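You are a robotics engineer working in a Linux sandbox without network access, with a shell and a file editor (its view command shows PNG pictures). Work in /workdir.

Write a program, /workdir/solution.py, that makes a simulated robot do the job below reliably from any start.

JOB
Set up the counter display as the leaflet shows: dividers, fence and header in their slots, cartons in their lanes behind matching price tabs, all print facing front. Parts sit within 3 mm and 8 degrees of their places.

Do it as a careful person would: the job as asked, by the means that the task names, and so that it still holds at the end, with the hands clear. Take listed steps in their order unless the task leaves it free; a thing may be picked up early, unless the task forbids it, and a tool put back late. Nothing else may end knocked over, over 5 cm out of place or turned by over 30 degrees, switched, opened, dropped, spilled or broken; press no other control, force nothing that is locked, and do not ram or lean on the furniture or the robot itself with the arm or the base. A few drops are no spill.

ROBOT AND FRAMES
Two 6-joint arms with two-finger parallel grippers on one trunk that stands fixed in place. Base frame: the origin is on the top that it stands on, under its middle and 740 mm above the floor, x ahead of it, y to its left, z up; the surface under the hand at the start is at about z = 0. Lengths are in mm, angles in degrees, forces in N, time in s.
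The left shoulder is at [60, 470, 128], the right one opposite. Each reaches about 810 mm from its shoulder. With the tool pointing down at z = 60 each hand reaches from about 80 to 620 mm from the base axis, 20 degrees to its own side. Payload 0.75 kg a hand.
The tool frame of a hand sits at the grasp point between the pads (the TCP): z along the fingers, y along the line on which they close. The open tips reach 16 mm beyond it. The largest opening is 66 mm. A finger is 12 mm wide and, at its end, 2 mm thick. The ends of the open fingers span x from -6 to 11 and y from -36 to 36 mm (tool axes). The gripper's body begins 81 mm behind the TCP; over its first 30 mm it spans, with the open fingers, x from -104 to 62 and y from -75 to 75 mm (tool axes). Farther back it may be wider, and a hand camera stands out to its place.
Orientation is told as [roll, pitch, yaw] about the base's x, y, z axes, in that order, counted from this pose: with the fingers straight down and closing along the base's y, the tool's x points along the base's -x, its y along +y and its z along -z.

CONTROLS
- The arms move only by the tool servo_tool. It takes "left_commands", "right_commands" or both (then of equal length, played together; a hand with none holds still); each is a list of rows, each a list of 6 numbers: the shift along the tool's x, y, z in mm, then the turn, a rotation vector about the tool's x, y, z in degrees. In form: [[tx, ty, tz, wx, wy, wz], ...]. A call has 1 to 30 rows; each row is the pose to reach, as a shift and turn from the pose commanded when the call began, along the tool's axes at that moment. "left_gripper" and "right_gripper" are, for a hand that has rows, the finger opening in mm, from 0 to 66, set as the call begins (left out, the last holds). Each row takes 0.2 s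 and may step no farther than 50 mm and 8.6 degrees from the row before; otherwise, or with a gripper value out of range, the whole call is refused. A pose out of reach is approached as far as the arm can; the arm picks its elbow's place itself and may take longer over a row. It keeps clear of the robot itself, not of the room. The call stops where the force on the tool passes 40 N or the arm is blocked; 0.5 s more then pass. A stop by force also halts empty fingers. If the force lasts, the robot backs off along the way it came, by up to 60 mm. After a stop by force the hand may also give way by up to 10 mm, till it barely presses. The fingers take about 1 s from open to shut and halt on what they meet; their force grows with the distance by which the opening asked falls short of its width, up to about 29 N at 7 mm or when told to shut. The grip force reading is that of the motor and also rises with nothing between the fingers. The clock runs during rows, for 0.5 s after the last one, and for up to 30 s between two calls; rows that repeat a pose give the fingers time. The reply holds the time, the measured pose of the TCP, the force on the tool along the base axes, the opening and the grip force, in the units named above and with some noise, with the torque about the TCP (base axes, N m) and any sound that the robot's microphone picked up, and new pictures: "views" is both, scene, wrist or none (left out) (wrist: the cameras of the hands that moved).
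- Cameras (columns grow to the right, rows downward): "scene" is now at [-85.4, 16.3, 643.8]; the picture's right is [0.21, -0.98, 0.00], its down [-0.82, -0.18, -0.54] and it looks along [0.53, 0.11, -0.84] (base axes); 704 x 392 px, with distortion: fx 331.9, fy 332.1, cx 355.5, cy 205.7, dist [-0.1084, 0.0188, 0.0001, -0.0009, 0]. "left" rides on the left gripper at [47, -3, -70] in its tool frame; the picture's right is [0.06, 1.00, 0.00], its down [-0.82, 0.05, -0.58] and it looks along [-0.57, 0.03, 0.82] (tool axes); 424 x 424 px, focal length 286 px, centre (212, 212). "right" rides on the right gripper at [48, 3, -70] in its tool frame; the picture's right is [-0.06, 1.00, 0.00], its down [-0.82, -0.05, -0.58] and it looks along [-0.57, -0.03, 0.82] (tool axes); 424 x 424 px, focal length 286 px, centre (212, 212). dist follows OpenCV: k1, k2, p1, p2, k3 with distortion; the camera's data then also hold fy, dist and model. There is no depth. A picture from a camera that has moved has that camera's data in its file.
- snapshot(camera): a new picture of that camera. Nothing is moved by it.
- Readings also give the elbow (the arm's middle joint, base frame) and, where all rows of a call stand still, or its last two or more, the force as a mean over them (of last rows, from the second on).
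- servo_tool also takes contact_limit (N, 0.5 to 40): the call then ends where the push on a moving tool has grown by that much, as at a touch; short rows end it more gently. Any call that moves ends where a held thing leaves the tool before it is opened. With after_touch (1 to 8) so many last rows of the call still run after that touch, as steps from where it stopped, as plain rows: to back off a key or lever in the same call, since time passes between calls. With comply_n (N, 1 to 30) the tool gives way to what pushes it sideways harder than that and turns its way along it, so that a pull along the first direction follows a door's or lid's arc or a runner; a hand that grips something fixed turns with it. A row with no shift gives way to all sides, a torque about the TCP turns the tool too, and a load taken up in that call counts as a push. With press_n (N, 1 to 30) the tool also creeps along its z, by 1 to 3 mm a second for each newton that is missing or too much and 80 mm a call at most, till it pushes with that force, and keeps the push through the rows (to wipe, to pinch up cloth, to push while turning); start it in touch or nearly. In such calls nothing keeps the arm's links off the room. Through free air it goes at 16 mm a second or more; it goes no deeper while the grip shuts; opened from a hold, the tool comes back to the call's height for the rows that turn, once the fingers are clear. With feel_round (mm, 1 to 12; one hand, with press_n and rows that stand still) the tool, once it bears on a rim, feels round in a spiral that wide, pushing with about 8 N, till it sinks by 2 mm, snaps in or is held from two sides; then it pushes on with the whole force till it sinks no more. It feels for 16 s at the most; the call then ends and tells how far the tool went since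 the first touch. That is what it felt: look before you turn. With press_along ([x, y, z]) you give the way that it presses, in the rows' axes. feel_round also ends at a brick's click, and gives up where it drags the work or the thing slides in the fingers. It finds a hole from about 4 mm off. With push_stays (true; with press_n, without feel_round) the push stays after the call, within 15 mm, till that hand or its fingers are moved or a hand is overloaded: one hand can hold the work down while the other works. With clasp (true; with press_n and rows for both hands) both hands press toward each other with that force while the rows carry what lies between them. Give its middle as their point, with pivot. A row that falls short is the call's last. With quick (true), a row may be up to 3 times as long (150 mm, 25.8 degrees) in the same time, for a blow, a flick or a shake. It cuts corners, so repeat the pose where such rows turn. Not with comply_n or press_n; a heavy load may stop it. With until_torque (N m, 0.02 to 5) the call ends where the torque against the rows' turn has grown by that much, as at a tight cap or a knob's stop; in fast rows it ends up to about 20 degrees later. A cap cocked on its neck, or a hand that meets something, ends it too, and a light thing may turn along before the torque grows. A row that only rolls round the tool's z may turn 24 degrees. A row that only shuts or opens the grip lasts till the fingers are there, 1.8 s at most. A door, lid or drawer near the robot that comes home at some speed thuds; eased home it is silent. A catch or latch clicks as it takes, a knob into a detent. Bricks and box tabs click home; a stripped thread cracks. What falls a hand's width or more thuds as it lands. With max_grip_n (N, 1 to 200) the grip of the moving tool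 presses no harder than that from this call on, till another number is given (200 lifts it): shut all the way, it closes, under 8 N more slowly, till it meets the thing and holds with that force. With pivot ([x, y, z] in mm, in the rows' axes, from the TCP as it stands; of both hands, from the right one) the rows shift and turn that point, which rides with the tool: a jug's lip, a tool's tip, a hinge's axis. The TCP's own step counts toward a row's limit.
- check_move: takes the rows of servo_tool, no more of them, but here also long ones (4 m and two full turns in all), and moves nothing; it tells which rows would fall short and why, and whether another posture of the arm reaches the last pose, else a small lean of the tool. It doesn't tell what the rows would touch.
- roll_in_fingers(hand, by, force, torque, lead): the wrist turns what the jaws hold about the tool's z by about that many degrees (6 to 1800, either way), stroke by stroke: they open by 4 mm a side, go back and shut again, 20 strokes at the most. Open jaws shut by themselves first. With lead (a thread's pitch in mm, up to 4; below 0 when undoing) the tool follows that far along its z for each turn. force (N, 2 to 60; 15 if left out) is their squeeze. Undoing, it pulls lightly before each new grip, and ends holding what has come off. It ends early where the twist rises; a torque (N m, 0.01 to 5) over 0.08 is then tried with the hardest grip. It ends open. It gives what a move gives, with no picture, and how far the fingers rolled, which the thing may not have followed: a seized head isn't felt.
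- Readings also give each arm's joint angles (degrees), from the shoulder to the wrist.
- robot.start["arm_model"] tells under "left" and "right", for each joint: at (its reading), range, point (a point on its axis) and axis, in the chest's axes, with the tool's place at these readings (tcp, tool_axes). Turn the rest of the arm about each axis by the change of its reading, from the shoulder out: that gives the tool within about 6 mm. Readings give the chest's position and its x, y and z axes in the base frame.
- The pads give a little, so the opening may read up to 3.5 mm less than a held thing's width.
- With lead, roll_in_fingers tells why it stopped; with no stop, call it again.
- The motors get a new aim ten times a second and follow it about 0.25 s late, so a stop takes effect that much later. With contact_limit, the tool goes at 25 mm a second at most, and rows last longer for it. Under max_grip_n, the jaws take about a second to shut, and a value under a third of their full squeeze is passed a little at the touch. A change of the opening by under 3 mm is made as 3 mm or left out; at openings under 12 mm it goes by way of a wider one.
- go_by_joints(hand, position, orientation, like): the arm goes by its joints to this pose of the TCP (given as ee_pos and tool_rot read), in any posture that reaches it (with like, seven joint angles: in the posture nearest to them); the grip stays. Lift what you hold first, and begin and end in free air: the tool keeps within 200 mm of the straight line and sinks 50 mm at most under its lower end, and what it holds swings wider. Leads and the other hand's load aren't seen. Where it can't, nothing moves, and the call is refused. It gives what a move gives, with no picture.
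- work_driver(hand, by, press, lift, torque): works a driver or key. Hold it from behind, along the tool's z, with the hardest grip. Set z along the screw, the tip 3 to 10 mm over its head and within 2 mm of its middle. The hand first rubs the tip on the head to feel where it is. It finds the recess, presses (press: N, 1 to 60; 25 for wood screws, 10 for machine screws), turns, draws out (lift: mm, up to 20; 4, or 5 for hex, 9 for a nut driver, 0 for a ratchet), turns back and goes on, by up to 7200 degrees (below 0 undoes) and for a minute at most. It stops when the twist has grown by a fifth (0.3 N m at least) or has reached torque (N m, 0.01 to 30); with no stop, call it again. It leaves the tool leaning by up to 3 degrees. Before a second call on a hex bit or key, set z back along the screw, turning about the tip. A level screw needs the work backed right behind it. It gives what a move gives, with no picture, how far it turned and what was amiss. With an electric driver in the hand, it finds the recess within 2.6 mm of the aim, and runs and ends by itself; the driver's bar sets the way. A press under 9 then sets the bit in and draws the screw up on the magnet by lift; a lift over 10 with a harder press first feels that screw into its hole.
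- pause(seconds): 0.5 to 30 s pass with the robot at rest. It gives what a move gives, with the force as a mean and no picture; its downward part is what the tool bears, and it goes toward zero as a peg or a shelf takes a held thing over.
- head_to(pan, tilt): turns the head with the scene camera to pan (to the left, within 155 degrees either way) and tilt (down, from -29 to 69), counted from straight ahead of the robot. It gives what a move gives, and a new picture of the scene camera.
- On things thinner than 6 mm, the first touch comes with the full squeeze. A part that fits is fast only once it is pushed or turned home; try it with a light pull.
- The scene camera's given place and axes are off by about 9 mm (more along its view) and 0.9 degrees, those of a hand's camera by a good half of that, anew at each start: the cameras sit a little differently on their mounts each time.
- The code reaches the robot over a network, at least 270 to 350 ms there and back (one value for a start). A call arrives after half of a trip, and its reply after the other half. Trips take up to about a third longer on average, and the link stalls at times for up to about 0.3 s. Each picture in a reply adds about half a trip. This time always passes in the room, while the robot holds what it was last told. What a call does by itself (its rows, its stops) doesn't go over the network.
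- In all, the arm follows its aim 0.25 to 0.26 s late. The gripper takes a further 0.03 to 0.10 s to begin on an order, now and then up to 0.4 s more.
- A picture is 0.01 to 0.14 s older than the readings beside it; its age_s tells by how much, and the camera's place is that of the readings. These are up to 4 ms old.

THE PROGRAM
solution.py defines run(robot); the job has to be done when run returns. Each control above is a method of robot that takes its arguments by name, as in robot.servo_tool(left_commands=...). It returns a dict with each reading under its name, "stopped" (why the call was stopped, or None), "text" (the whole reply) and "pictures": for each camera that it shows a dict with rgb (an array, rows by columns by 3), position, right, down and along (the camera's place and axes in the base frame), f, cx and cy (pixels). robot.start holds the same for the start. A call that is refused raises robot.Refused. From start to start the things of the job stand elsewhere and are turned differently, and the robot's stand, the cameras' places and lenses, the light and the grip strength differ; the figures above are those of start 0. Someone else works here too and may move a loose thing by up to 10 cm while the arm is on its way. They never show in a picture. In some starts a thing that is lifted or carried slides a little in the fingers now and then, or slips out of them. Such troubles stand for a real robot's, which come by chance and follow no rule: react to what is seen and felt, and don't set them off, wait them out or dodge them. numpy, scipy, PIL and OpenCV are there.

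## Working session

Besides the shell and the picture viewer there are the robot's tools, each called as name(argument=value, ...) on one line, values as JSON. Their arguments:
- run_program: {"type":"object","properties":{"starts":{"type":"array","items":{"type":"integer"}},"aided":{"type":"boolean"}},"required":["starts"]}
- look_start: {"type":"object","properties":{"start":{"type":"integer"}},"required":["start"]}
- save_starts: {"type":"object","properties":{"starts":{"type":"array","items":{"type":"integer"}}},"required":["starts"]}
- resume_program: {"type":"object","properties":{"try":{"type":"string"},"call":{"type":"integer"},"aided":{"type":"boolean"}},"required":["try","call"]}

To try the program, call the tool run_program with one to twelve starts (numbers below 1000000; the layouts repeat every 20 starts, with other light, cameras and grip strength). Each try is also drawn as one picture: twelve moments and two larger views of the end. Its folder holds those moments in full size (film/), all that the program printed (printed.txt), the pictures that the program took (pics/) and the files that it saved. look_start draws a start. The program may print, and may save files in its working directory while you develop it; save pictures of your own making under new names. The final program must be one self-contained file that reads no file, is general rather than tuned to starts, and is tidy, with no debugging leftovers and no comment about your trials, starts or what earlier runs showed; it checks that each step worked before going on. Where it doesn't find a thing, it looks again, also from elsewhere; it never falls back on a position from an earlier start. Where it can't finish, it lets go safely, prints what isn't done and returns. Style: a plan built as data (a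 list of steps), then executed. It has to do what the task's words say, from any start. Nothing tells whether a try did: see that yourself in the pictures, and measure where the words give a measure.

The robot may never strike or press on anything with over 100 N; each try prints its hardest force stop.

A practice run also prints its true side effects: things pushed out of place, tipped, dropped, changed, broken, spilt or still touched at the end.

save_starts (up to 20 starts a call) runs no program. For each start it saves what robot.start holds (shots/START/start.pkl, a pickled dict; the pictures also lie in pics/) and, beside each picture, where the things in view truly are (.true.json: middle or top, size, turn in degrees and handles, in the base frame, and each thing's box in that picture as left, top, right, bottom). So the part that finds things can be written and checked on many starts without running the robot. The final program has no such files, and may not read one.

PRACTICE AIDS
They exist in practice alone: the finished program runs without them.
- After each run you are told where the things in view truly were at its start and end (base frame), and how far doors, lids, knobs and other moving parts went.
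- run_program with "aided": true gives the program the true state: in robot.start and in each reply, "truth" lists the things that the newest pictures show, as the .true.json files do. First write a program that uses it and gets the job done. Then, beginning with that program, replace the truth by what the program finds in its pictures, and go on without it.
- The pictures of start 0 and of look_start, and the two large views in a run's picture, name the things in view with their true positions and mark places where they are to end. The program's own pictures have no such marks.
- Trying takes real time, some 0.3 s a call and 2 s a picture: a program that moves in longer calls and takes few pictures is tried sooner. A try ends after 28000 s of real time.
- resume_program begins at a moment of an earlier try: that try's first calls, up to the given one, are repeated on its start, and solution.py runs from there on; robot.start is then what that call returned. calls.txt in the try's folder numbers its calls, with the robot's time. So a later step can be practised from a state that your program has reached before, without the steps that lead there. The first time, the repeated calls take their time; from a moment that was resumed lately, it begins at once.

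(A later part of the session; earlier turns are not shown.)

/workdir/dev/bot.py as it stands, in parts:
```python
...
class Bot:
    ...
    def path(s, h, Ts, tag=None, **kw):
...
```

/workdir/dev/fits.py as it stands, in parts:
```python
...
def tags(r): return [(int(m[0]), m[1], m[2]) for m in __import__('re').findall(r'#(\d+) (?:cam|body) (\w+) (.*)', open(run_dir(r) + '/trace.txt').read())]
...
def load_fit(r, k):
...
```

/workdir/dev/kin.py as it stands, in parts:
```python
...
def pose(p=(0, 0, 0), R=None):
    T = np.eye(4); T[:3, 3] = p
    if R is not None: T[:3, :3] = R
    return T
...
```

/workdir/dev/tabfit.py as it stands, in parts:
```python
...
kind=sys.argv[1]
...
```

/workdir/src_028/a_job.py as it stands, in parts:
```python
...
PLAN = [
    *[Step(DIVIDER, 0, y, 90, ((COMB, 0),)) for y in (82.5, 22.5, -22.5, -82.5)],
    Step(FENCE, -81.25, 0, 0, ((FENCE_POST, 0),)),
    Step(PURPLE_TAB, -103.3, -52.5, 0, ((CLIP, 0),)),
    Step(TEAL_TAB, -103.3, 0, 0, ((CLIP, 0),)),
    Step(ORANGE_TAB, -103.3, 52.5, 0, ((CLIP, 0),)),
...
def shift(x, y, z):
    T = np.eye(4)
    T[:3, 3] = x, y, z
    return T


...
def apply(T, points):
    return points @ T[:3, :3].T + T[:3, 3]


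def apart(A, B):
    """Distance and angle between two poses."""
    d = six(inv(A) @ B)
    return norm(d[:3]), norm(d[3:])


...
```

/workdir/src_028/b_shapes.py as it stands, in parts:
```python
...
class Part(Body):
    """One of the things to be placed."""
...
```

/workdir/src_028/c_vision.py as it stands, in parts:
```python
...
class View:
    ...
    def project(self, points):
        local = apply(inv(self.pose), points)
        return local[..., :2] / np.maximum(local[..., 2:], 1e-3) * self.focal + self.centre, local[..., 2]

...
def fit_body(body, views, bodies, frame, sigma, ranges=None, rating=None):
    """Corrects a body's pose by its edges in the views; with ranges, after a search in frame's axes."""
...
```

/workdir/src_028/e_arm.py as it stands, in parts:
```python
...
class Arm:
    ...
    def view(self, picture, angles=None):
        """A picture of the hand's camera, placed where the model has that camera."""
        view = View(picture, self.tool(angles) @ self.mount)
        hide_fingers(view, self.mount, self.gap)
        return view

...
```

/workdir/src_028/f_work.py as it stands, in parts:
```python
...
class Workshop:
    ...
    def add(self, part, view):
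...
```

```bash
cd /workdir && cat src/d_find.py | sed -n 1,196p; awk '$2>975 && $2<1330' runs/028_start465/calls.txt | awk '{printf "%s:%s:%s ", $1,int($2),substr($4,1,4)}'
```

```text
# Hue, its tolerance, and the least saturation, in the plane of log(red / green) and log(blue / green).
HUES = {'red': (-5, 20, 0.4), 'orange': (-45, 20, 0.38), 'yellow': (-83, 14, 0.4), 'green': (-142, 22, 0.2),
        'teal': (181, 18, 0.14), 'purple': (58, 26, 0.17)}


def colour_masks(view, white):
    """For each colour the pixels that show it, given how white looks to this camera."""
    image = view.image * 212 / white + 8
    chroma = np.log(image[..., 0] / image[..., 1]) + 1j * np.log(image[..., 2] / image[..., 1])
    masks = {name: (np.abs(np.angle(chroma * np.exp(-1j * np.radians(hue)), deg=True)) < spread)
             & (np.abs(chroma) > least) for name, (hue, spread, least) in HUES.items()}
    masks['white'] = (np.abs(chroma) < 0.17) & (image[..., 1] > 118)
    masks['black'] = (np.abs(chroma) < 0.17) & (image[..., 1] < 75)
    return {name: mask & (view.free > 0) for name, mask in masks.items()}


def filled(mask):
    return ndimage.binary_fill_holes(ndimage.binary_closing(mask, iterations=2))


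def outline(view, points, grow=0):
    """The pixels within the hull of some points."""
    mask = np.zeros(view.free.shape, np.uint8)
    pixels, depth = view.project(points)
    if (depth > 5).any():
        hull = cv2.convexHull((pixels[depth > 5].clip(-3000, 3000) * 16).astype(np.int32))
        cv2.fillConvexPoly(mask, hull, 1, shift=4)
    return cv2.dilate(mask, np.ones((2 * grow + 1, 2 * grow + 1), np.uint8)) > 0


def hide(view, bodies, grow):
    """Takes what lies behind some bodies out of a view's free pixels."""
    for body in bodies:
        for low, high in zip(body.low, body.high):
            corners = low + np.indices((3, 3, 3)).reshape(3, -1).T / 2 * (high - low)
            view.free[outline(view, apply(body.pose, corners), grow)] = 0


def absence(view, masks, bodies, part):
    """The share of a part's pixels that show the bare mat or table instead."""
    inside = cv2.erode(outline(view, apply(part.pose, part.corners)).astype(np.uint8), np.ones((5, 5), np.uint8))
    pixels = np.argwhere(inside)[:, ::-1].astype(float)
    pixels = pixels[::1 + len(pixels) // 400]
    pixels = pixels[view.read(view.free, pixels) > 0]
    if len(pixels) < 25:
        return 0
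    pixels = pixels[view.cast(bodies, pixels)[1] == bodies.index(part)]
    bare = ~filled(masks[part.kind.colour]) & ~np.any([masks[name] for name in (*HUES, 'black')], 0)
    return view.read(bare, pixels).sum() / max(len(pixels), 25)


def silhouette_match(view, evidence, box, corners):
    """Slides the outline of the corners about a box of the evidence; gives the best score and the outline's shift."""
    pixels = view.project(corners)[0]
    margin = 2 + int(3 * view.focal[0] / view.project(corners.mean(0))[1])
    origin = np.floor(pixels.min(0)).astype(int) - margin
    size = np.ceil(pixels.max(0)).astype(int) + margin - origin + 1
    if size.max() > 900:
        return -1, (0, 0)
    inside = np.zeros(size[::-1], np.uint8)
    cv2.fillConvexPoly(inside, cv2.convexHull(((pixels - origin) * 16).astype(np.int32)), 255, cv2.LINE_AA, 4)
    inside = inside.astype(np.float32) / 255
    ring = cv2.dilate(inside, np.ones((2 * margin + 1, 2 * margin + 1), np.uint8)) - inside
    slack = np.maximum(np.array(box[2:]) - size, 0) // 2 + size // 4 + 3
    corner = origin - slack
    patch = cv2.warpAffine(evidence, np.float32([[1, 0, -corner[0]], [0, 1, -corner[1]]]), tuple(size + 2 * slack))
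    score = cv2.matchTemplate(patch, inside, cv2.TM_CCORR) - cv2.matchTemplate(patch.clip(0), ring, cv2.TM_CCORR)
    _, best, _, at = cv2.minMaxLoc(score)
    return best / inside.sum(), np.array(at) - slack


def find_parts(view, masks, kind, known, ground, most):
    """Parts of a kind that a view shows and the known parts don't explain, the surest first.

    They are taken to stand upright; ground(point) is the height under a point, or None outside the work area.
    """
    own = masks[kind.colour] | (masks['green'] & (kind is HEADER))
    if kind is not DIVIDER:
        own = filled(own)
    evidence = np.where(own, 1, -1).astype(np.float32)
    evidence[~own & (np.any([masks[name] for name in (*HUES, 'black')], 0) | (view.free == 0))] = 0
    for body in known:
        evidence[outline(view, apply(body.pose, body.shell), 2)] = 0
    probe, found = Part(kind, np.eye(4)), []
    yaws = np.arange(-90, 90, 3 if probe.long else 10)
    while len(found) < most:
        _, _, boxes, middles = cv2.connectedComponentsWithStats((evidence > 0).astype(np.uint8))
        best = (0.3 if max(kind.size) > 50 else 0.15, None)
        for box, middle in zip(boxes[1:], middles[1:]):
            scale = view.focal[0] / view.project(view.at_height(middle, MAT))[1]
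            if not 0.02 < box[4] / scale ** 2 / np.prod(sorted(kind.size)[1:]) < 12:
                continue
            under = ground(view.at_height(middle, MAT + probe.half[2]))
            for yaw in yaws if under is not None else []:
                probe.pose, z = turn('z', yaw), under + probe.half[2]
                centre = view.at_height(box[:2] + box[2:4] / 2, z)
                corners = apply(probe.pose, probe.corners) + centre
                if probe.thin:  # its foot is hidden in a rack
                    corners[:, 2] = corners[:, 2].clip(under + 7)
                score, slid = silhouette_match(view, evidence, box[:4], corners)
                if score > best[0]:
                    best = score, shift(*view.at_height(box[:2] + box[2:4] / 2 + slid, z)) @ probe.pose
        if best[1] is None:
            break
        found.append(Part(kind, best[1]))
        evidence[outline(view, apply(best[1], probe.corners), 3)] = 0
    return found


def print_side(view, masks, bodies, part):
    """1 if the view shows the part's print where its pose has it, -1 if the part is the other way round, else 0."""
    x, y, z = part.half
    side = np.sign(apply(inv(part.pose), view.pose[:3, 3])[0])
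    mark, *depths = ('green', 6, 30) if part.kind is HEADER else ('white', 7, 17) if part.thin else ('green', 3, 12)
    points = [(side * x, across, z - depth) for across in np.linspace(-0.8, 0.8, 25) * y
              for depth in np.linspace(*depths, 8)]
    pixels = view.shown(bodies, part, np.array(points))[1]
    if len(pixels) < 50:
        return 0
    marked, plain = (view.read(masks[name], pixels).mean() for name in (mark, part.kind.colour))
    return -side if marked > 0.12 else side if marked < 0.03 and plain > 0.7 else 0


def fit_fallen(part, looks, others):
    """Finds how a part lies, from its colour in several views with their masks; gives the share it explains."""
    rows = []
    for view, masks in looks:
        middle, depth = view.project(part.pose[:3, 3])
        reach = max(110, norm(part.half) + 50)
        pixels = middle + grid((reach, reach / 27.4), (reach, reach / 27.4)) * view.focal / depth
        pixels = pixels[view.read(view.free, pixels) > 0]
        far, _, _, behind, _ = view.cast(others, pixels)
        coloured = view.read(filled(masks[part.kind.colour] | masks['green']), pixels)
        plain = view.read(filled(masks[part.kind.colour]), pixels)
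        telling = (behind != part.colours[0]).any(1)
        if part.kind is DIVIDER:  # the table and all print look white as well
            telling = np.any([(behind == COLOURS[name]).all(1) for name in ('mat', 'wood', 'grey')], 0)
        votes = np.where(coloured, plain & telling, -1)
        rows.append(np.c_[np.tile(view.pose[:3, 3], (len(pixels), 1)), view.rays(pixels), far, votes][votes != 0])
    rows = np.vstack(rows).astype(np.float32)
    half, chance = part.half.astype(np.float32)[:, None], np.random.default_rng(0)

    def scores(poses, rows):
        back = inv(poses)[:, :3].astype(np.float32)
        origins, rays = back[:, :, :3] @ rows[:, :3].T + back[:, :, 3:], back[:, :, :3] @ rows[:, 3:6].T + 1e-9
        middle, spread = -origins / rays, half / np.abs(rays)
        return ((middle - spread).max(1) < np.minimum((middle + spread).min(1), rows[:, 6])) @ rows[:, 7]

    places = motion(np.c_[grid((90, 15), (90, 15), (60, 15)), np.zeros((13 * 13 * 9, 3))]) @ part.pose
    lenient = np.c_[rows[::7, :7], rows[::7, 7].clip(-0.2)]  # its turn isn't known yet
    pose = places[scores(places, lenient).argmax()]
    sideways = np.cross(pose[:3, 3] - rows[:, :3], rows[:, 3:6])
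    rows = rows[norm(sideways, axis=1) < (norm(part.half) + 20) * norm(rows[:, 3:6], axis=1)]
    poses = pose @ motion(np.c_[np.zeros((300, 3)), Rotation.random(300, random_state=0).as_rotvec(degrees=True)])
    for spread in np.geomspace(6, 0.5, 24):
        poses = poses[np.argsort(-scores(poses, rows))[:60]]
        poses = np.vstack([poses, poses[0] @ QUARTER_TURNS,
                           poses.repeat(4, 0) @ motion(chance.normal(0, spread, (240, 6)) * (1, 1, 1, 2, 2, 2))])
    part.pose = poses[0]
    return scores(poses[:1], rows)[0] / max((rows[:, 7] > 0).sum(), 100)


def ink(part, spots):
    """How much of a part the print covers at spots, given in parts of its half size."""
    covers = (mark[6] * ((spots >= mark[0:6:2]) & (spots <= mark[1:6:2])).all(1) for mark in part.marks)
    return sum(covers, np.zeros(len(spots)))


def name_faces(part, looks, bodies):
    """Turns a part's own frame by quarter turns till its print lies where the views show it; else as it is to stand."""
    points, inked = [np.zeros((0, 3))], [[]]
    for (view, masks), side, axis in itertools.product(looks, (-1, 1), range(3)):
        spots = side * np.roll(FACE, axis, 1)
        toward = apply(inv(part.pose), view.pose[:3, 3]) - spots.mean(0) * part.half
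        if side * toward[axis] > 0.25 * norm(toward):
            seen, pixels = view.shown(bodies, part, spots * part.half)
            plain, white, green = (view.read(masks[name], pixels) for name in (part.kind.colour, 'white', 'green'))
            lit = plain | white | green | (not part.thin)  # a thin part may stand in deep shadow
            points.append(spots[seen][lit])
            inked.append(~plain[lit])
    alike = [turned for turned in QUARTER_TURNS if norm(part.half @ np.abs(turned[:3, :3]) - part.half) < 4]
    misfits = [norm(ink(part, np.vstack(points) @ turned[:3, :3]) - np.concatenate(inked))
               - 0.01 * (part.pose @ turned)[2, 2] - 0.0001 * (part.pose @ turned)[:2, 0].sum() for turned in alike]
    part.pose = part.pose @ alike[np.argmin(misfits)]


def plainness(view, masks, bodies, part, moves=np.eye(4)[None]):
    """After each of many moves: the share of a carton's bare top, or a thin part's bare face, that shows its colour."""
    spots = FACE[:, ::-1] @ levelling(part.pose)[:3, :3].T
    if part.thin:
        spots = FACE * (np.sign(apply(inv(part.pose), view.pose[:3, 3])[0]), 1, 1)
    points = spots[ink(part, spots) == 0] * part.half
    points = apply(part.pose, points[view.shown(bodies, part, points)[0]])
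    pixels = view.project(np.einsum('mij,pj->mpi', moves[:, :3, :3], points) + moves[:, None, :3, 3])[0]
    return view.read(masks[part.kind.colour], pixels).sum(1) / view.read(view.free, pixels).sum(1).clip(10)

471:978:serv 472:978:snap 473:987:serv 474:988:serv 475:989:snap 476:993:serv 477:993:snap 478:999:serv 479:999:snap 480:1003:serv 481:1003:snap 482:1007:serv 483:1007:snap 484:1014:serv 485:1021:serv 486:1024:serv 487:1025:snap 488:1035:serv 489:1039:serv 490:1040:snap 491:1047:serv 492:1050:serv 493:1051:snap 494:1054:serv 495:1061:serv 496:1064:serv 497:1064:snap 498:1072:serv 499:1074:serv 500:1074:snap 501:1078:serv 502:1078:snap 503:1084:serv 504:1085:snap 505:1089:serv 506:1089:snap 507:1093:serv 508:1093:snap 509:1100:serv 510:1107:serv 511:1111:serv 512:1111:snap 513:1115:serv 514:1121:serv 515:1125:serv 516:1125:snap 517:1133:serv 518:1135:serv 519:1135:snap 520:1139:serv 521:1140:snap 522:1145:serv 523:1146:snap 524:1150:serv 525:1150:snap 526:1154:serv 527:1154:snap 528:1161:serv 529:1168:serv 530:1171:serv 531:1171:snap 532:1177:serv 533:1177:snap 534:1181:serv 535:1181:snap 536:1187:serv 537:1187:snap 538:1192:serv 539:1192:snap 540:1196:serv 541:1196:snap 542:1203:serv 543:1210:serv 544:1213:serv 545:1213:snap 546:1217:serv 547:1224:serv 548:1227:serv 549:1228:snap 550:1236:serv 551:1238:serv 552:1238:snap 553:1242:serv 554:1242:snap 555:1248:serv 556:1248:snap 557:1252:serv 558:1253:snap 559:1257:serv 560:1257:snap 561:1264:serv 562:1271:serv 563:1274:serv 564:1274:snap 565:1279:serv 566:1280:snap 567:1284:serv 568:1284:snap 569:1290:serv 570:1290:snap 571:1294:serv 572:1294:snap 573:1298:serv 574:1298:snap 575:1305:serv 576:1312:serv 577:1315:serv 578:1316:snap 
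```

```bash
cd /workdir/dev && ls ../runs/028_start465/pics/*.png | xargs -n1 basename | awk -F_ '$1>=470 && $1<=520' | tr '\n' ' '; python - <<'EOF'
import cv2, glob, numpy as np, os
fs=[f for f in sorted(glob.glob('/workdir/runs/028_start465/pics/*.png')) if 'scene' not in f and 473<=int(os.path.basename(f)[:3])<=520][:15]
ims=[]
for f in fs:
    im=cv2.resize(cv2.imread(f),(300,300),interpolation=cv2.INTER_AREA); cv2.putText(im,os.path.basename(f)[:-4],(4,16),0,0.5,(0,255,255),1); ims.append(im)
while len(ims)%5: ims.append(ims[0]*0)
cv2.imwrite('/workdir/pics/f.png',np.vstack([np.hstack(ims[i:i+5]) for i in range(0,len(ims),5)]))
EOF
```

```text
472_left.png 478_scene.png 480_right.png 482_right.png 486_right.png 490_right.png 495_right.png 499_right.png 503_right.png 506_right.png 509_scene.png 511_left.png 514_scene.png 517_left.png 519_left.png 
```

View /workdir/pics/f.png

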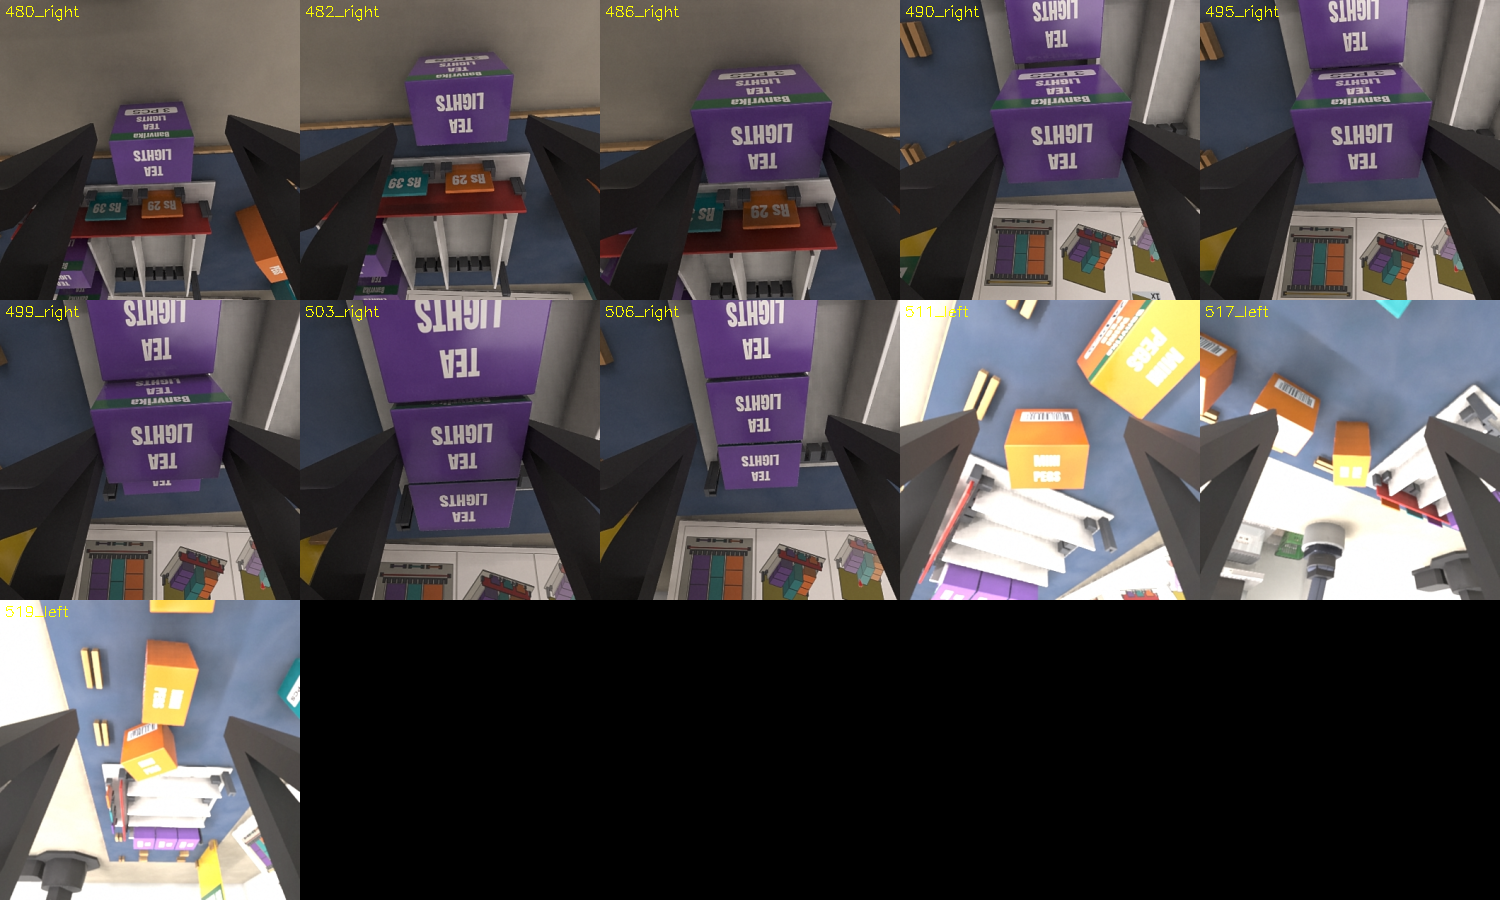

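```bash
cd /workdir/dev && sed -n 1,22p ../src/a_job.py | cut -c1-140 | tail -14; python - <<'EOF'
import cv2, glob, numpy as np, os
rows=[]
for d in sorted(glob.glob('/workdir/runs/0[12]*_start*')):
    for side in ('left','right','scene'):
        fs=sorted(glob.glob(d+f'/pics/*_{side}.png'))[1:]
        fs=fs[::max(1,len(fs)//6)][:6]
        if not fs: continue
        rows.append((np.mean([(cv2.imread(f).max(2)>248).mean() for f in fs]),os.path.basename(d),side))
rows.sort(reverse=True)
print(len(rows)); print([(round(a,2),b,c) for a,b,c in rows[:14]]); print(np.percentile([r[0] for r in rows],[50,75,90,95]).round(3))
P='/workdir/runs/028_start465/pics/'
for f,pts in (('511_left',[(170,235),(205,175),(370,110),(330,50),(60,300),(30,60),(250,100)]),('517_left',[(212,245),(212,200),(120,140),(20,110),(130,350)]),('519_left',[(240,100),(235,170),(200,205),(215,240),(220,335)])):
    im=cv2.imread(P+f+'.png')[...,::-1]; print(f,[tuple(int(v) for v in im[y-1:y+2,x-1:x+2].mean((0,1))) for x,y in pts])
EOF
sed -n 1,240p ../src/c_vision.py
```

```text
import itertools
from collections import Counter, namedtuple
from contextlib import suppress
from functools import cached_property, lru_cache, partial

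import cv2
import numpy as np
from numpy.linalg import inv, norm
from scipy import ndimage
from scipy.spatial.transform import Rotation

# ------------------------------------------------------------------------------------------------------- the job

# A part's own frame is in its middle; its print faces -x and z is up. Bite is how far down the fingers take it.
441
[(np.float64(0.38), '028_start465', 'left'), (np.float64(0.07), '016_start169', 'scene'), (np.float64(0.05), '025_start415', 'scene'), (np.float64(0.03), '025_start415', 'left'), (np.float64(0.03), '021_start325', 'left'), (np.float64(0.03), '022_start392', 'right'), (np.float64(0.03), '017_start180', 'left'), (np.float64(0.03), '022_start357', 'scene'), (np.float64(0.03), '026_start357', 'scene'), (np.float64(0.02), '018_start205', 'left'), (np.float64(0.02), '021_start322', 'scene'), (np.float64(0.02), '014_start132', 'scene'), (np.float64(0.02), '022_start355', 'right'), (np.float64(0.01), '021_start325', 'scene')]
[0.    0.    0.003 0.006]
511_left [(254, 222, 111), (254, 165, 82), (254, 255, 252), (254, 253, 137), (88, 83, 80), (254, 254, 251), (107, 115, 133)]
517_left [(252, 252, 151), (187, 109, 58), (188, 109, 45), (179, 107, 76), (132, 139, 125)]
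519_left [(254, 218, 92), (254, 227, 107), (254, 164, 71), (254, 254, 254), (147, 110, 178)]
# -------------------------------------------------------------------------------------------------------- seeing

# Samples along edges as a camera should see them: their places in the room and in the picture, the direction
# across the edge, the change of the colour's logarithm in that direction (a unit vector, and its size), and
# whether that direction leads out of the body (1), into it (-1) or neither.
Edges = namedtuple('Edges', 'points pixels across change contrast outward')
GRAINS = (1.5, 0.8, 0.4)  # mm between the samples of a print, from coarse to fine
SWELL = 1.0  # pixels by which blur and glints may widen a thin part, whose width is thus no guide to its distance
DARK = 14  # added to a brightness before its logarithm is taken
Fit = namedtuple('Fit', 'share count information')  # share of the samples that met an edge, and how many did


class View:
    """A picture and the pose of its camera (x right, y down, z along the view)."""

    def __init__(self, picture, pose):
        self.pose = pose
        self.focal = np.array([picture['f'], picture.get('fy', picture['f'])])
        self.centre = np.array([picture['cx'], picture['cy']]) - 0.5
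        rgb = np.asarray(picture['rgb'])
        self.free = np.zeros(rgb.shape[:2], np.uint8)  # pixels that show the room
        self.free[3:-3, 3:-3] = 1
        if 'dist' in picture:
            lens = np.array([[self.focal[0], 0, self.centre[0]], [0, self.focal[1], self.centre[1]], [0, 0, 1]])
            rgb = cv2.undistort(rgb, lens, np.array(picture['dist'], float))
        self.image = cv2.GaussianBlur(rgb.astype(np.float32), (0, 0), 0.6)

    @lru_cache(maxsize=8)
    def softened(self, grain):
        """The picture's brightness, blurred to suit samples that lie grain mm apart close to the camera."""
        return cv2.GaussianBlur(self.image.sum(2).astype(float), (0, 0), 2 * grain)

    def project(self, points):
        local = apply(inv(self.pose), points)
        return local[..., :2] / np.maximum(local[..., 2:], 1e-3) * self.focal + self.centre, local[..., 2]

    def rays(self, pixels):
        return np.c_[(pixels - self.centre) / self.focal, np.ones(len(pixels))] @ self.pose[:3, :3].T

    def at_height(self, pixel, z):
        ray = self.rays(np.array([pixel], float))[0]
        return self.pose[:3, 3] + ray * (z - self.pose[2, 3]) / min(ray[2], -1e-3)

    def read(self, image, pixels):
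        """An image's values at the nearest pixels."""
        columns = (pixels[..., 0] + 0.5).clip(0, image.shape[1] - 1).astype(int)
        return image[(pixels[..., 1] + 0.5).clip(0, image.shape[0] - 1).astype(int), columns]

    def cast(self, bodies, pixels):
        """What should show at these pixels: depth, body, box, colour, and how far the face looks up."""
        rays, n = self.rays(pixels), len(pixels)
        depth, owner, boxes, facing = np.full(n, np.inf), np.full(n, -1), np.zeros(n, int), np.ones(n)
        colour = np.tile(np.array(COLOURS['table'], float), (n, 1))
        for index, body in enumerate(bodies):
            far, box, normal = body.cast(self.pose[:3, 3], rays)
            hit = far < depth
            depth[hit], owner[hit], boxes[hit], facing[hit] = far[hit], index, box[hit], normal[hit].clip(0)
            colour[hit] = body.colours[box[hit]]
        return depth, owner, boxes, colour, facing

    def shown(self, bodies, body, points):
        """Which of some points in a body's frame should be seen among all the bodies, and at which pixels."""
        pixels = self.project(apply(body.pose, points))[0]
        seen = (self.read(self.free, pixels) > 0) & (self.cast(bodies, pixels)[1] == bodies.index(body))
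        return seen, pixels[seen]

    def edges(self, bodies, wanted, spacing=5.0):
        """The edges of the wanted bodies that should be seen among all the bodies."""
        rows = []
        for body in wanted:
            rims = body.rims
            toward = apply(inv(body.pose), self.pose[:3, 3]) - rims[:, :3]
            rims = rims[((rims[:, 6:9] * toward).sum(1) > 0) | ((rims[:, 9:12] * toward).sum(1) > 0)]
            points = apply(body.pose, rims[:, :3])
            pixels, depth = self.project(points)
            along = self.project(points + rims[:, 3:6] @ body.pose[:3, :3].T)[0] - pixels
            length = norm(along, axis=1) + 1e-9
            keep = (depth > 15) & (self.read(self.free, pixels) > 0)
            keep &= rims[:, 13] * length > 1.2 * norm(rims[:, 3:6], axis=1)
            dense = np.where(rims[:, 14] < 0.3 * rims[:, 14].max(initial=0), 2, 1)  # short edges count double
            keep &= np.diff(np.floor(np.cumsum(length * keep * dense) / spacing), prepend=0) > 0
            rows.append(np.c_[points, pixels, along[:, 1] / length, -along[:, 0] / length, depth,
                              np.full(len(rims), bodies.index(body)), rims[:, 12]][keep])
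        rows = np.vstack(rows)
        n, pixels, across = len(rows), rows[:, 3:5], rows[:, 5:7]
        seen = self.cast(bodies, np.vstack([pixels, pixels - 1.3 * across, pixels + 1.3 * across]))
        depth, owner, box, colour, facing = (values.reshape(3, n, *values.shape[1:]) for values in seen)
        own = (owner == rows[:, 8]) & (box == rows[:, 9])
        shade = np.where(colour[..., 2] > 180, 0.75, 0.56)  # of a side face against a top face
        before, after = np.log(colour * (shade + (1 - shade) * facing)[..., None] + DARK)[1:]
        size = norm(after - before, axis=1)
        # Between faces of one colour, only the rim of a top face can be relied on.
        sure = (colour[1] != colour[2]).any(1) | np.where(facing[1] > facing[2], own[1], own[2])
        keep = (depth[0] > rows[:, 7] - 0.4) & (own[1] | own[2]) & sure & (size > 0.3)
        outward = (owner[1] == rows[:, 8]) * 1.0 - (owner[2] == rows[:, 8])
        change = (after - before) / size.clip(0.3)[:, None]
        return Edges(*(values[keep] for values in (rows[:, :3], pixels, across, change, size, outward)))

    def steps(self, edges, reach):
        """For each sample, the four likeliest colour steps within reach across it: offsets and merits."""
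        if not len(edges.points):
            return np.zeros((0, 4)), np.zeros((0, 4))
        offsets = np.arange(-reach - 2, reach + 2.1, 0.5)
        line = edges.pixels[:, None] + offsets[:, None] * edges.across[:, None]
        along = edges.across[:, None, ::-1] * [1.2, -1.2]
        profile = sum(cv2.remap(self.image, (line + k * along).astype(np.float32), None, cv2.INTER_CUBIC,
                                borderMode=cv2.BORDER_REPLICATE) for k in (-1, 0, 1)).clip(0) / 3
        rise = ((profile[:, 2:] - profile[:, :-2]) * edges.change[:, None]).sum(2)
        a, b, c = rise[:, 1:-3], rise[:, 2:-2], rise[:, 3:-1]
        peak = (b > a) & (b >= c) & (b > 2.5) & (self.read(self.free, line[:, 3:-3]) > 0)
        where = offsets[3:-3] + 0.25 * (a - c) / np.minimum(a - 2 * b + c, -1e-6)
        jump = np.log((profile[:, 6:] + DARK) / (profile[:, :-6] + DARK))
        size = (jump * edges.change[:, None]).sum(2)
        likeness = size / (norm(jump, axis=2) + 1e-6)
        merit = peak * (1.8 * size / edges.contrast[:, None]).clip(0, 1) * likeness.clip(0, 1) ** 2
        tint = (edges.change - edges.change.mean(1, keepdims=True)) * edges.contrast[:, None]  # shadows have none
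        merit *= ((2.5 * (jump * tint[:, None]).sum(2) + 0.03) / ((tint ** 2).sum(1, keepdims=True) + 0.03)).clip(0, 1)
        best = np.argsort(-merit, axis=1)[:, :4]
        return np.take_along_axis(where * peak, best, 1), np.take_along_axis(merit, best, 1)

    def slopes(self, edges, frame):
        """Pixels by which each sample moves across its edge, per mm and degree of the edges in a frame's axes."""
        local, across = apply(inv(self.pose), edges.points), edges.across * self.focal
        pull = np.c_[across, -(across * local[:, :2]).sum(1) / local[:, 2]] / local[:, 2:]
        pull = pull @ self.pose[:3, :3].T @ frame[:3, :3]
        return np.c_[pull, np.radians(np.cross(apply(inv(frame), edges.points), pull))]

    def scores(self, edges, moves, blur):
        """How well the edges suit the picture after each of many moves."""
        soft = cv2.GaussianBlur(np.log(self.image + DARK), (0, 0), blur)
        gradient = np.dstack([np.gradient(soft, axis=1), np.gradient(soft, axis=0)]) * self.free[..., None] * 3.4 * blur
        weights = np.c_[edges.change * edges.across[:, :1], edges.change * edges.across[:, 1:]]
        weights = (weights / edges.contrast[:, None]).astype(np.float32)
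        cameras = (inv(self.pose) @ moves)[:, :3].astype(np.float32)
        total = np.zeros(len(moves))
        for i in range(0, len(weights), 1 + len(weights) // 250):
            local = cameras @ np.append(edges.points[i], 1).astype(np.float32)
            pixels = local[:, :2] / np.maximum(local[:, 2:], 1) * self.focal + self.centre
            total += (self.read(gradient, pixels) @ weights[i]).clip(-0.3, 1)
        return total


def align(views, edges_in, move, frame, sigma, reaches, done, swell=0.001):
    """Brings edges onto the pictures. move(D) moves them by D, and done is how far they were moved before.

    Sigma is how far off they may be, in frame's axes; swell is by how many pixels a view may widen their outline.
    """
    prior = np.diag(np.r_[sigma, [swell] * len(views)] ** -2.0)
    for reach in reaches:
        edges = [edges_in(view) for view in views]
        slopes = np.vstack([np.c_[view.slopes(e, frame), np.outer(e.outward, own)]
                            for view, e, own in zip(views, edges, np.eye(len(views)))])
        where, merit = map(np.vstack, zip(*[view.steps(e, reach) for view, e in zip(views, edges)]))
        so_far, step = np.r_[six(inv(frame) @ done @ frame), np.zeros(len(views))], np.zeros(len(prior))
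        for width in np.geomspace(0.6 * reach, max(0.6, 0.2 * reach), 6):
            votes = merit * np.exp(-0.5 * ((where - (slopes @ step)[:, None]) / width) ** 2)
            total = votes.sum(1)
            weight = total / (total + 0.15) * merit.max(1) / max(width, 1) ** 2
            information = (slopes.T * weight) @ slopes
            pull = slopes.T @ (weight * (votes * where).sum(1) / (total + 1e-9))
            step = np.linalg.solve(information + prior, pull - prior @ so_far)
        change = frame @ motion(step[:6]) @ inv(frame)
        move(change)
        done = change @ done
    count = int((total > 0.25).sum())
    return Fit(count / max(len(total), 1), count, information[:6, :6])


def search(views, edges_in, frame, ranges, blur=2.2, rating=None):
    """The move, out of a grid in frame's axes, after which the edges suit the views best; a rating weights them."""
    moves = frame @ motion(grid(*ranges)) @ inv(frame)
    scores = sum(view.scores(edges_in(view), moves, blur) for view in views)
    return moves[(scores * rating(moves) if rating else scores).argmax()]


def fit_camera(view, bodies, wanted, frame, sigma, ranges=None):
    """Corrects a view's pose by the wanted bodies; with ranges, after a search in the camera's own axes."""
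    def edges_in(seen):
        return seen.edges(bodies, wanted)

    def move(change):
        view.pose = inv(change) @ view.pose

    jump = search([view], edges_in, view.pose, ranges) if ranges else np.eye(4)
    move(jump)
    return align([view], edges_in, move, frame, sigma, (10, 5, 3, 2) if ranges else (5, 3, 2), jump)


def fit_body(body, views, bodies, frame, sigma, ranges=None, rating=None):
    """Corrects a body's pose by its edges in the views; with ranges, after a search in frame's axes."""
    def edges_in(view):
        return view.edges(bodies, [body], 3.5)

    def move(change):
        body.pose = change @ body.pose

    jump = search(views, edges_in, frame, ranges, rating=rating) if ranges else np.eye(4)
    move(jump)
    return align(views, edges_in, move, frame, sigma, (6, 4, 2, 2), jump, SWELL if body.thin else 0.001)


def top_print(view, part, pose, grain):
    """The print on a part's top as a view shows it for a pose of the part: details of about grain mm, normalised."""
    xs, ys = (np.arange(2 - half, half - 2, grain) for half in part.half[:2])
    points = np.dstack([*np.meshgrid(xs, ys), np.full((len(ys), len(xs)), part.half[2])])
    pixels = view.project(apply(pose, points))[0]
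    image = ndimage.map_coordinates(view.softened(grain), pixels.T[::-1], order=1, mode='nearest')
    detail = (image - cv2.GaussianBlur(image, (0, 0), 3)) * np.outer(np.hanning(len(xs)), np.hanning(len(ys))) ** 0.5
    return detail.ravel() / (norm(detail) + 1e-6)


def learn_print(part, view):
    part.prints = {grain: top_print(view, part, part.pose, grain) for grain in GRAINS}


def fit_print(part, view, frame, sigma, ranges):
    """Corrects a part's pose by the print on its top, as it was seen before; the share is how alike they are."""
    def moved(step):
        return frame @ motion(step) @ inv(frame) @ part.pose

    def misfit(step, grain):
        return top_print(view, part, moved(step), grain) - part.prints[grain]

    steps, prior = grid(*ranges), np.diag((0.03 / np.array(sigma, float)) ** 2)
    step = steps[np.argmin([norm(misfit(step, GRAINS[0])) for step in steps])].astype(float)
    for grain in np.repeat(GRAINS, 4):
        slopes = 5 * np.array([misfit(step + nudge, grain) - misfit(step - nudge, grain) for nudge in np.eye(6) / 10])
        step -= np.linalg.solve(slopes @ slopes.T + prior, slopes @ misfit(step, grain) + prior @ step)
    likeness = 1 - norm(misfit(step, GRAINS[-1])) ** 2
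    part.pose = moved(step)
    return Fit(likeness, len(part.prints[GRAINS[0]]), None)


def camera_pose(picture):
    """A picture's camera pose as the robot tells it."""
    T = shift(*picture['position'])
    T[:3, :3] = Rotation.from_matrix(np.array([picture['right'], picture['down'], picture['along']]).T).as_matrix()
    return T
```

```bash
cd /workdir/dev && python - <<'EOF'
import cv2, glob, numpy as np, os
P='/workdir/runs/028_start472/pics/'
fs=sorted(glob.glob(P+'*.png'),key=lambda f:int(os.path.basename(f).split('_')[0]))
print([os.path.basename(f)[:-4].replace('_right','r').replace('_left','l').replace('_scene','S') for f in fs[-75:]])
sc=[f for f in fs if 'scene' in f][-9:]
ims=[]
for f in sc:
    im=cv2.imread(f); h,w=im.shape[:2]; c=im[130:270,w//2-40:w//2+150]
    im=cv2.resize(c,None,fx=2.2,fy=2.2,interpolation=cv2.INTER_CUBIC); cv2.putText(im,os.path.basename(f)[:-4],(4,16),0,0.5,(0,255,255),1); ims.append(im)
cv2.imwrite('/workdir/pics/f.png',np.vstack([np.hstack(ims[i:i+3]) for i in range(0,9,3)]))
EOF
```

```text
['589l', '591S', '593l', '595l', '597l', '602l', '605l', '611S', '613r', '615r', '622r', '626r', '631r', '638S', '641r', '645r', '648r', '651r', '653r', '655r', '660l', '674S', '677l', '679l', '681l', '683l', '685l', '689l', '691l', '693l', '698l', '703l', '709S', '711r', '713r', '719r', '723r', '727r', '732r', '734r', '738r', '743r', '746r', '748S', '750l', '752l', '754l', '759l', '762l', '768S', '770r', '772r', '776r', '780r', '783r', '788r', '792r', '796r', '799r', '801S', '803r', '806r', '808r', '817r', '818l', '819S', '823r', '824l', '825S', '827r', '828l', '829S', '832l', '833r', '834S']
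```

View /workdir/pics/f.png

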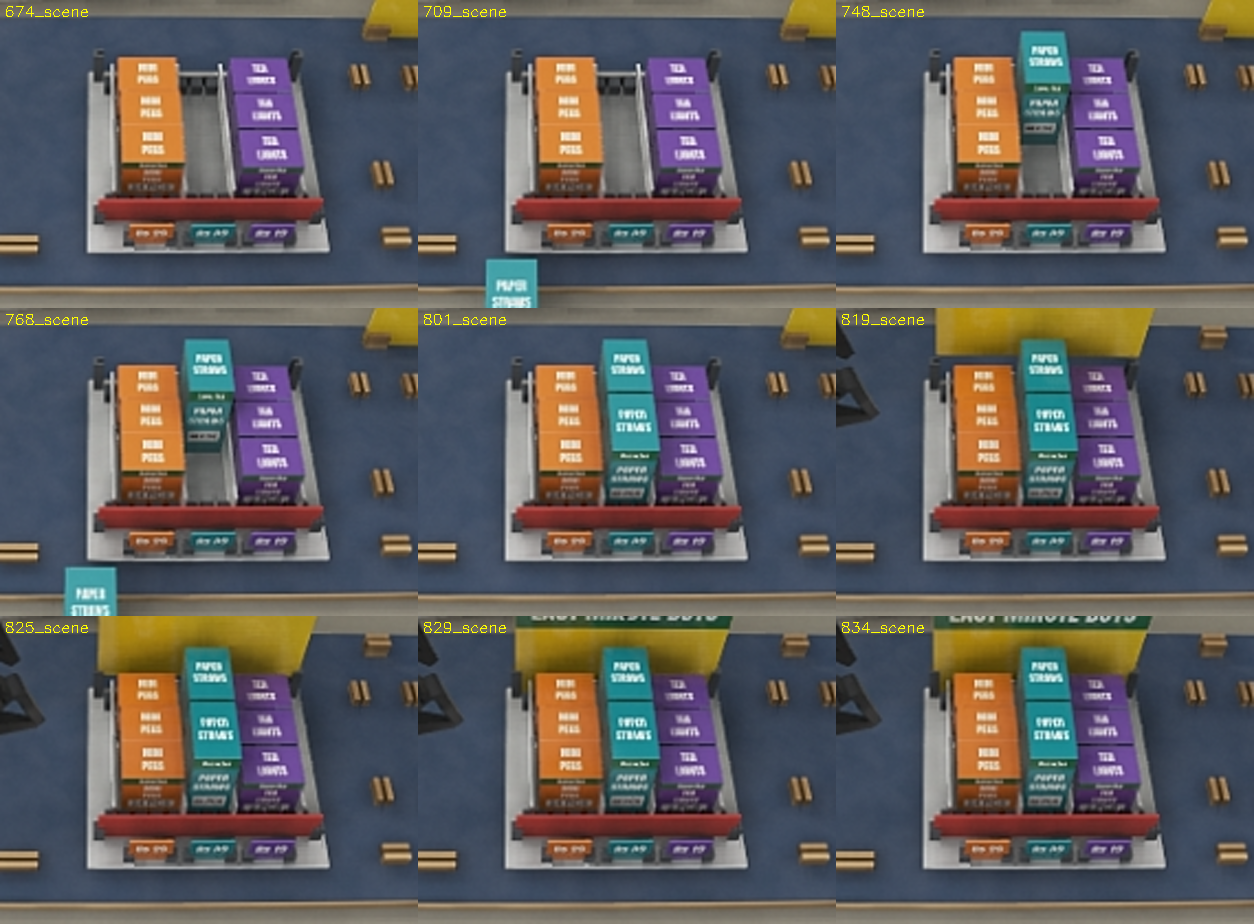

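```bash
cd /workdir/dev && python - <<'EOF'
import cv2, glob, numpy as np, os
P='/workdir/runs/028_start472/pics/'
ims=[]
for n in ('591_scene','611_scene','638_scene','674_scene'):
    im=cv2.imread(P+n+'.png'); h,w=im.shape[:2]; c=im[130:270,w//2-10:w//2+130]
    im=cv2.resize(c,(300,300),interpolation=cv2.INTER_CUBIC); cv2.putText(im,n,(4,16),0,0.5,(0,255,255),1); ims.append(im)
fs=sorted(glob.glob(P+'*.png'),key=lambda f:int(os.path.basename(f).split('_')[0]))
for f in fs:
    k=int(os.path.basename(f).split('_')[0])
    if 'scene' not in f and 622<=k<=660:
        im=cv2.resize(cv2.imread(f),(300,300),interpolation=cv2.INTER_AREA); cv2.putText(im,os.path.basename(f)[:-4],(4,16),0,0.5,(0,255,255),1); ims.append(im)
while len(ims)%5: ims.append(ims[0]*0)
cv2.imwrite('/workdir/pics/f.png',np.vstack([np.hstack(ims[i:i+5]) for i in range(0,len(ims),5)]))
EOF
sed -n 34,40p ../src/a_job.py
```

```text
# A step puts one part at x, y and yaw in the tray's frame. Its gates are the rims that the part has to pass on
# the way down: the rim's height over the tray's floor, and how far along x the part keeps off its place there.
Step = namedtuple('Step', 'kind x y yaw gates')
COMB, FENCE_POST, HEADER_POST, CLIP, LANE, ROW = 13.7, 20.0, 40.0, 12.7, 36.0, 58.0
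# The cartons at the ends of a lane go in first and close to its ends, which leaves the last one the most room.
ROW_OF_THREE = ((41.2, ((LANE, -6),)), (-41.2, ((LANE, 6),)), (0.5, ((ROW, -0.3), (LANE, -0.3))))
PLAN = [
```

View /workdir/pics/f.png

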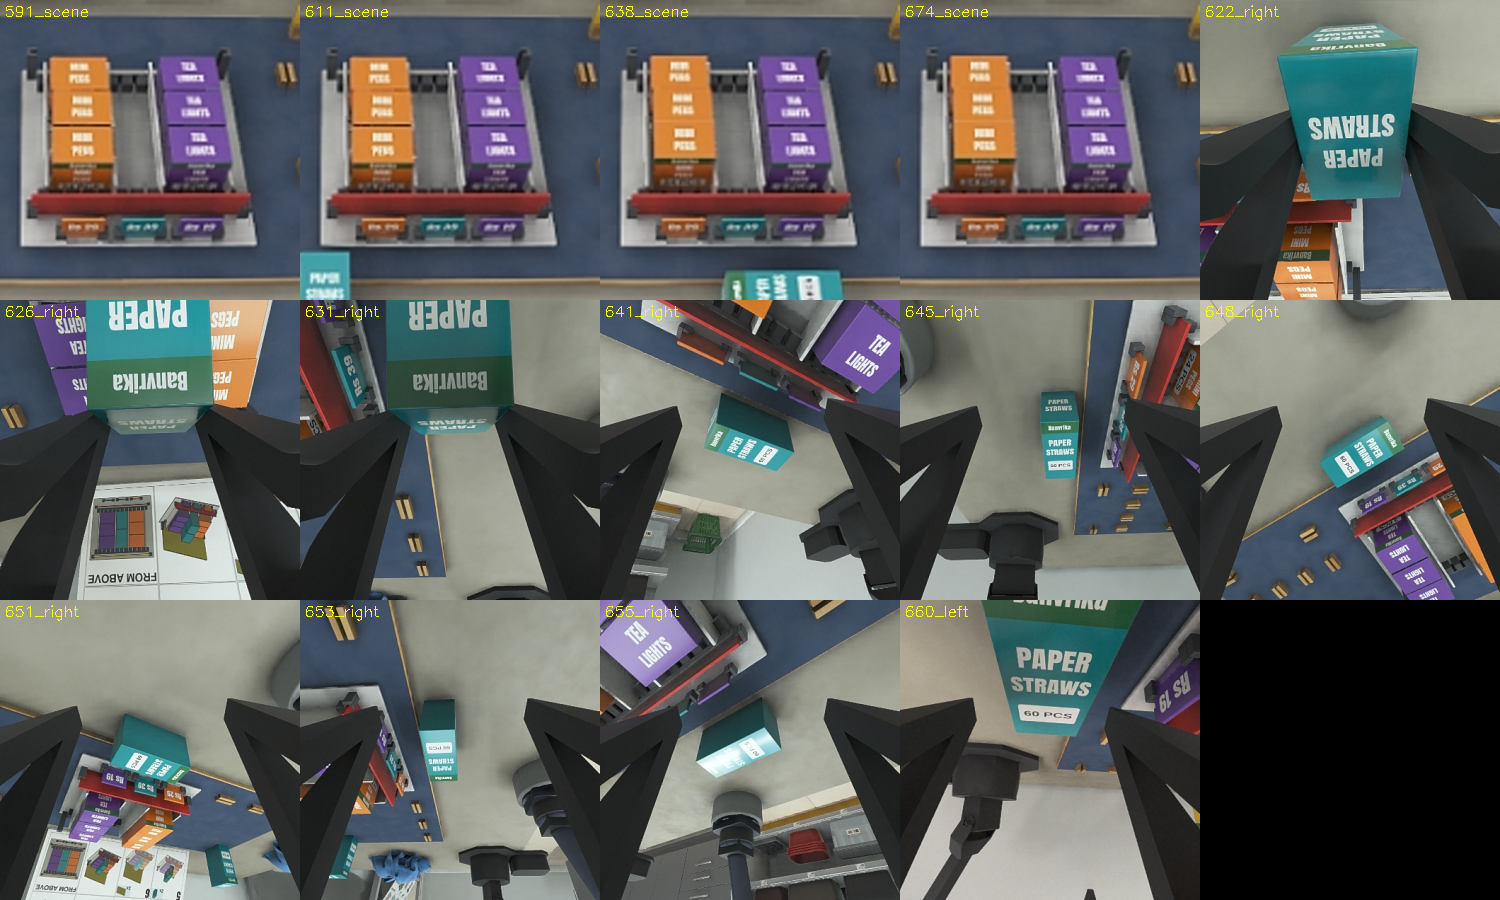

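```bash
cd /workdir/dev && cat > track.py <<'EOF'
from fits import *
def top_pic(view, part, rim):
    xs, ys = (np.arange(-half - rim, half + rim, 0.5) for half in part.half[:2])
    points = np.dstack([*np.meshgrid(xs, ys), np.full((len(ys), len(xs)), part.half[2])])
    return cv2.remap(view.image, view.project(apply(part.pose, points))[0].astype(np.float32), None, cv2.INTER_CUBIC)
RIM=float(sys.argv[1]); out=[]
for run in sys.argv[2:]:
  for d in sorted(glob.glob(f'/workdir/runs/{int(run):03d}_start*')):
    r=f"{int(run)}.{d.split('start')[-1]}"; refs={}
    for k,fn,rest in tags(r):
        if fn!='tray_in': continue
        try: D,views,bodies,(tray,)=load_fit(r,k)
        except FileNotFoundError: continue
        v=views[0]
        if v.image.shape[1]<500: continue
        # stored poses: find the tray in the view, then put the cartons at their places in it
        t0=tray.pose; fit=fit_body(tray,[v],bodies,tray.pose,(3,3,.01,.01,.01,1.5))
        for st in PLAN[8:16]:
            place=shift(st.x,st.y,st.kind.size[2]/2)
            if any(getattr(b,'kind',None) is st.kind and apart(inv(t0)@b.pose,place)[0]<3.2 for b in bodies):
                p=Part(st.kind,tray.pose@place)
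                if st not in refs: refs[st]=top_pic(v,p,-RIM)
                else:
                    s=cv2.matchTemplate(top_pic(v,p,12-RIM),refs[st],cv2.TM_CCOEFF_NORMED); _,best,_,at=cv2.minMaxLoc(s)
                    dx=(np.array(at)-(np.array(s.shape[::-1])-1)/2)/2
                    out.append((best,norm(dx),r,k,PLAN.index(st),dx,fit.share))
print(len(out)); a=np.array([o[:2] for o in out]); print(np.percentile(a[:,0],[0,0.5,2,10,50]).round(2),np.percentile(a[:,1],[50,90,98,99.5,100]).round(2))
for o in sorted(out,key=lambda o:o[0])[:8]: print(round(o[0],2),o[2:6],round(o[6],2))
seen=set()
for o in sorted(out,key=lambda o:-o[1]):
    if (o[2],o[4]) not in seen and len(seen)<10: seen.add((o[2],o[4])); print('  ',round(o[0],2),o[2:6],round(o[6],2))
EOF
(timeout 570 python track.py 7 21 > /tmp/t21.txt 2>&1 &); timeout 570 python track.py 7 25; sleep 20; cat /tmp/t21.txt
```

```text
441
[0.92 0.93 0.93 0.95 1.  ] [0.   1.   2.5  2.55 3.2 ]
0.92 ('25.419', 359, 10, array([ 0. , -1.5])) 0.69
0.92 ('25.415', 341, 10, array([ 0.5, -1. ])) 0.67
0.93 ('25.417', 337, 10, array([ 0., -1.])) 0.64
0.93 ('25.407', 330, 10, array([ 0., -1.])) 0.73
0.93 ('25.409', 329, 10, array([ 0., -2.])) 0.67
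0.93 ('25.417', 361, 8, array([ 0., -1.])) 0.63
0.93 ('25.406', 347, 10, array([ 0., -1.])) 0.69
0.93 ('25.419', 359, 8, array([ 0. , -1.5])) 0.69
   0.96 ('25.413', 386, 9, array([-2. , -2.5])) 0.68
   0.94 ('25.409', 312, 8, array([ 0. , -2.5])) 0.72
   0.97 ('25.412', 379, 12, array([0. , 2.5])) 0.73
   0.93 ('25.413', 386, 10, array([ 0. , -2.5])) 0.68
   0.98 ('25.417', 361, 13, array([0. , 2.5])) 0.63
   0.98 ('25.417', 361, 11, array([1., 2.])) 0.63
   0.98 ('25.402', 351, 12, array([0., 2.])) 0.64
   0.95 ('25.409', 312, 14, array([ 0., -2.])) 0.72
   0.96 ('25.409', 329, 9, array([ 0., -2.])) 0.67
   0.93 ('25.409', 329, 10, array([ 0., -2.])) 0.67
422
[0.92 0.93 0.94 0.96 1.  ] [0.   1.   2.5  2.83 2.83]
0.92 ('21.337', 331, 10, array([ 0.5, -0.5])) 0.61
0.92 ('21.372', 340, 10, array([ 0., -1.])) 0.71
0.93 ('21.322', 343, 8, array([ 0. , -0.5])) 0.71
0.93 ('21.322', 343, 10, array([ 0. , -0.5])) 0.71
0.93 ('21.320', 328, 10, array([ 0. , -0.5])) 0.7
0.93 ('21.322', 343, 14, array([ 1. , -1.5])) 0.71
0.93 ('21.372', 340, 8, array([ 0., -2.])) 0.71
0.93 ('21.326', 348, 10, array([ 0., -1.])) 0.69
   0.99 ('21.352', 357, 12, array([-2.,  2.])) 0.79
   0.99 ('21.333', 329, 14, array([2.5, 0. ])) 0.68
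   0.98 ('21.337', 314, 11, array([0. , 2.5])) 0.63
   0.98 ('21.320', 328, 11, array([0., 2.])) 0.7
   0.98 ('21.333', 329, 11, array([0., 2.])) 0.68
   0.95 ('21.372', 317, 8, array([ 0., -2.])) 0.73
   0.93 ('21.322', 343, 14, array([ 1. , -1.5])) 0.71
   0.97 ('21.320', 328, 13, array([0. , 1.5])) 0.7
   0.98 ('21.326', 331, 11, array([0. , 1.5])) 0.7
   0.94 ('21.333', 315, 8, array([ 1., -1.])) 0.65
```

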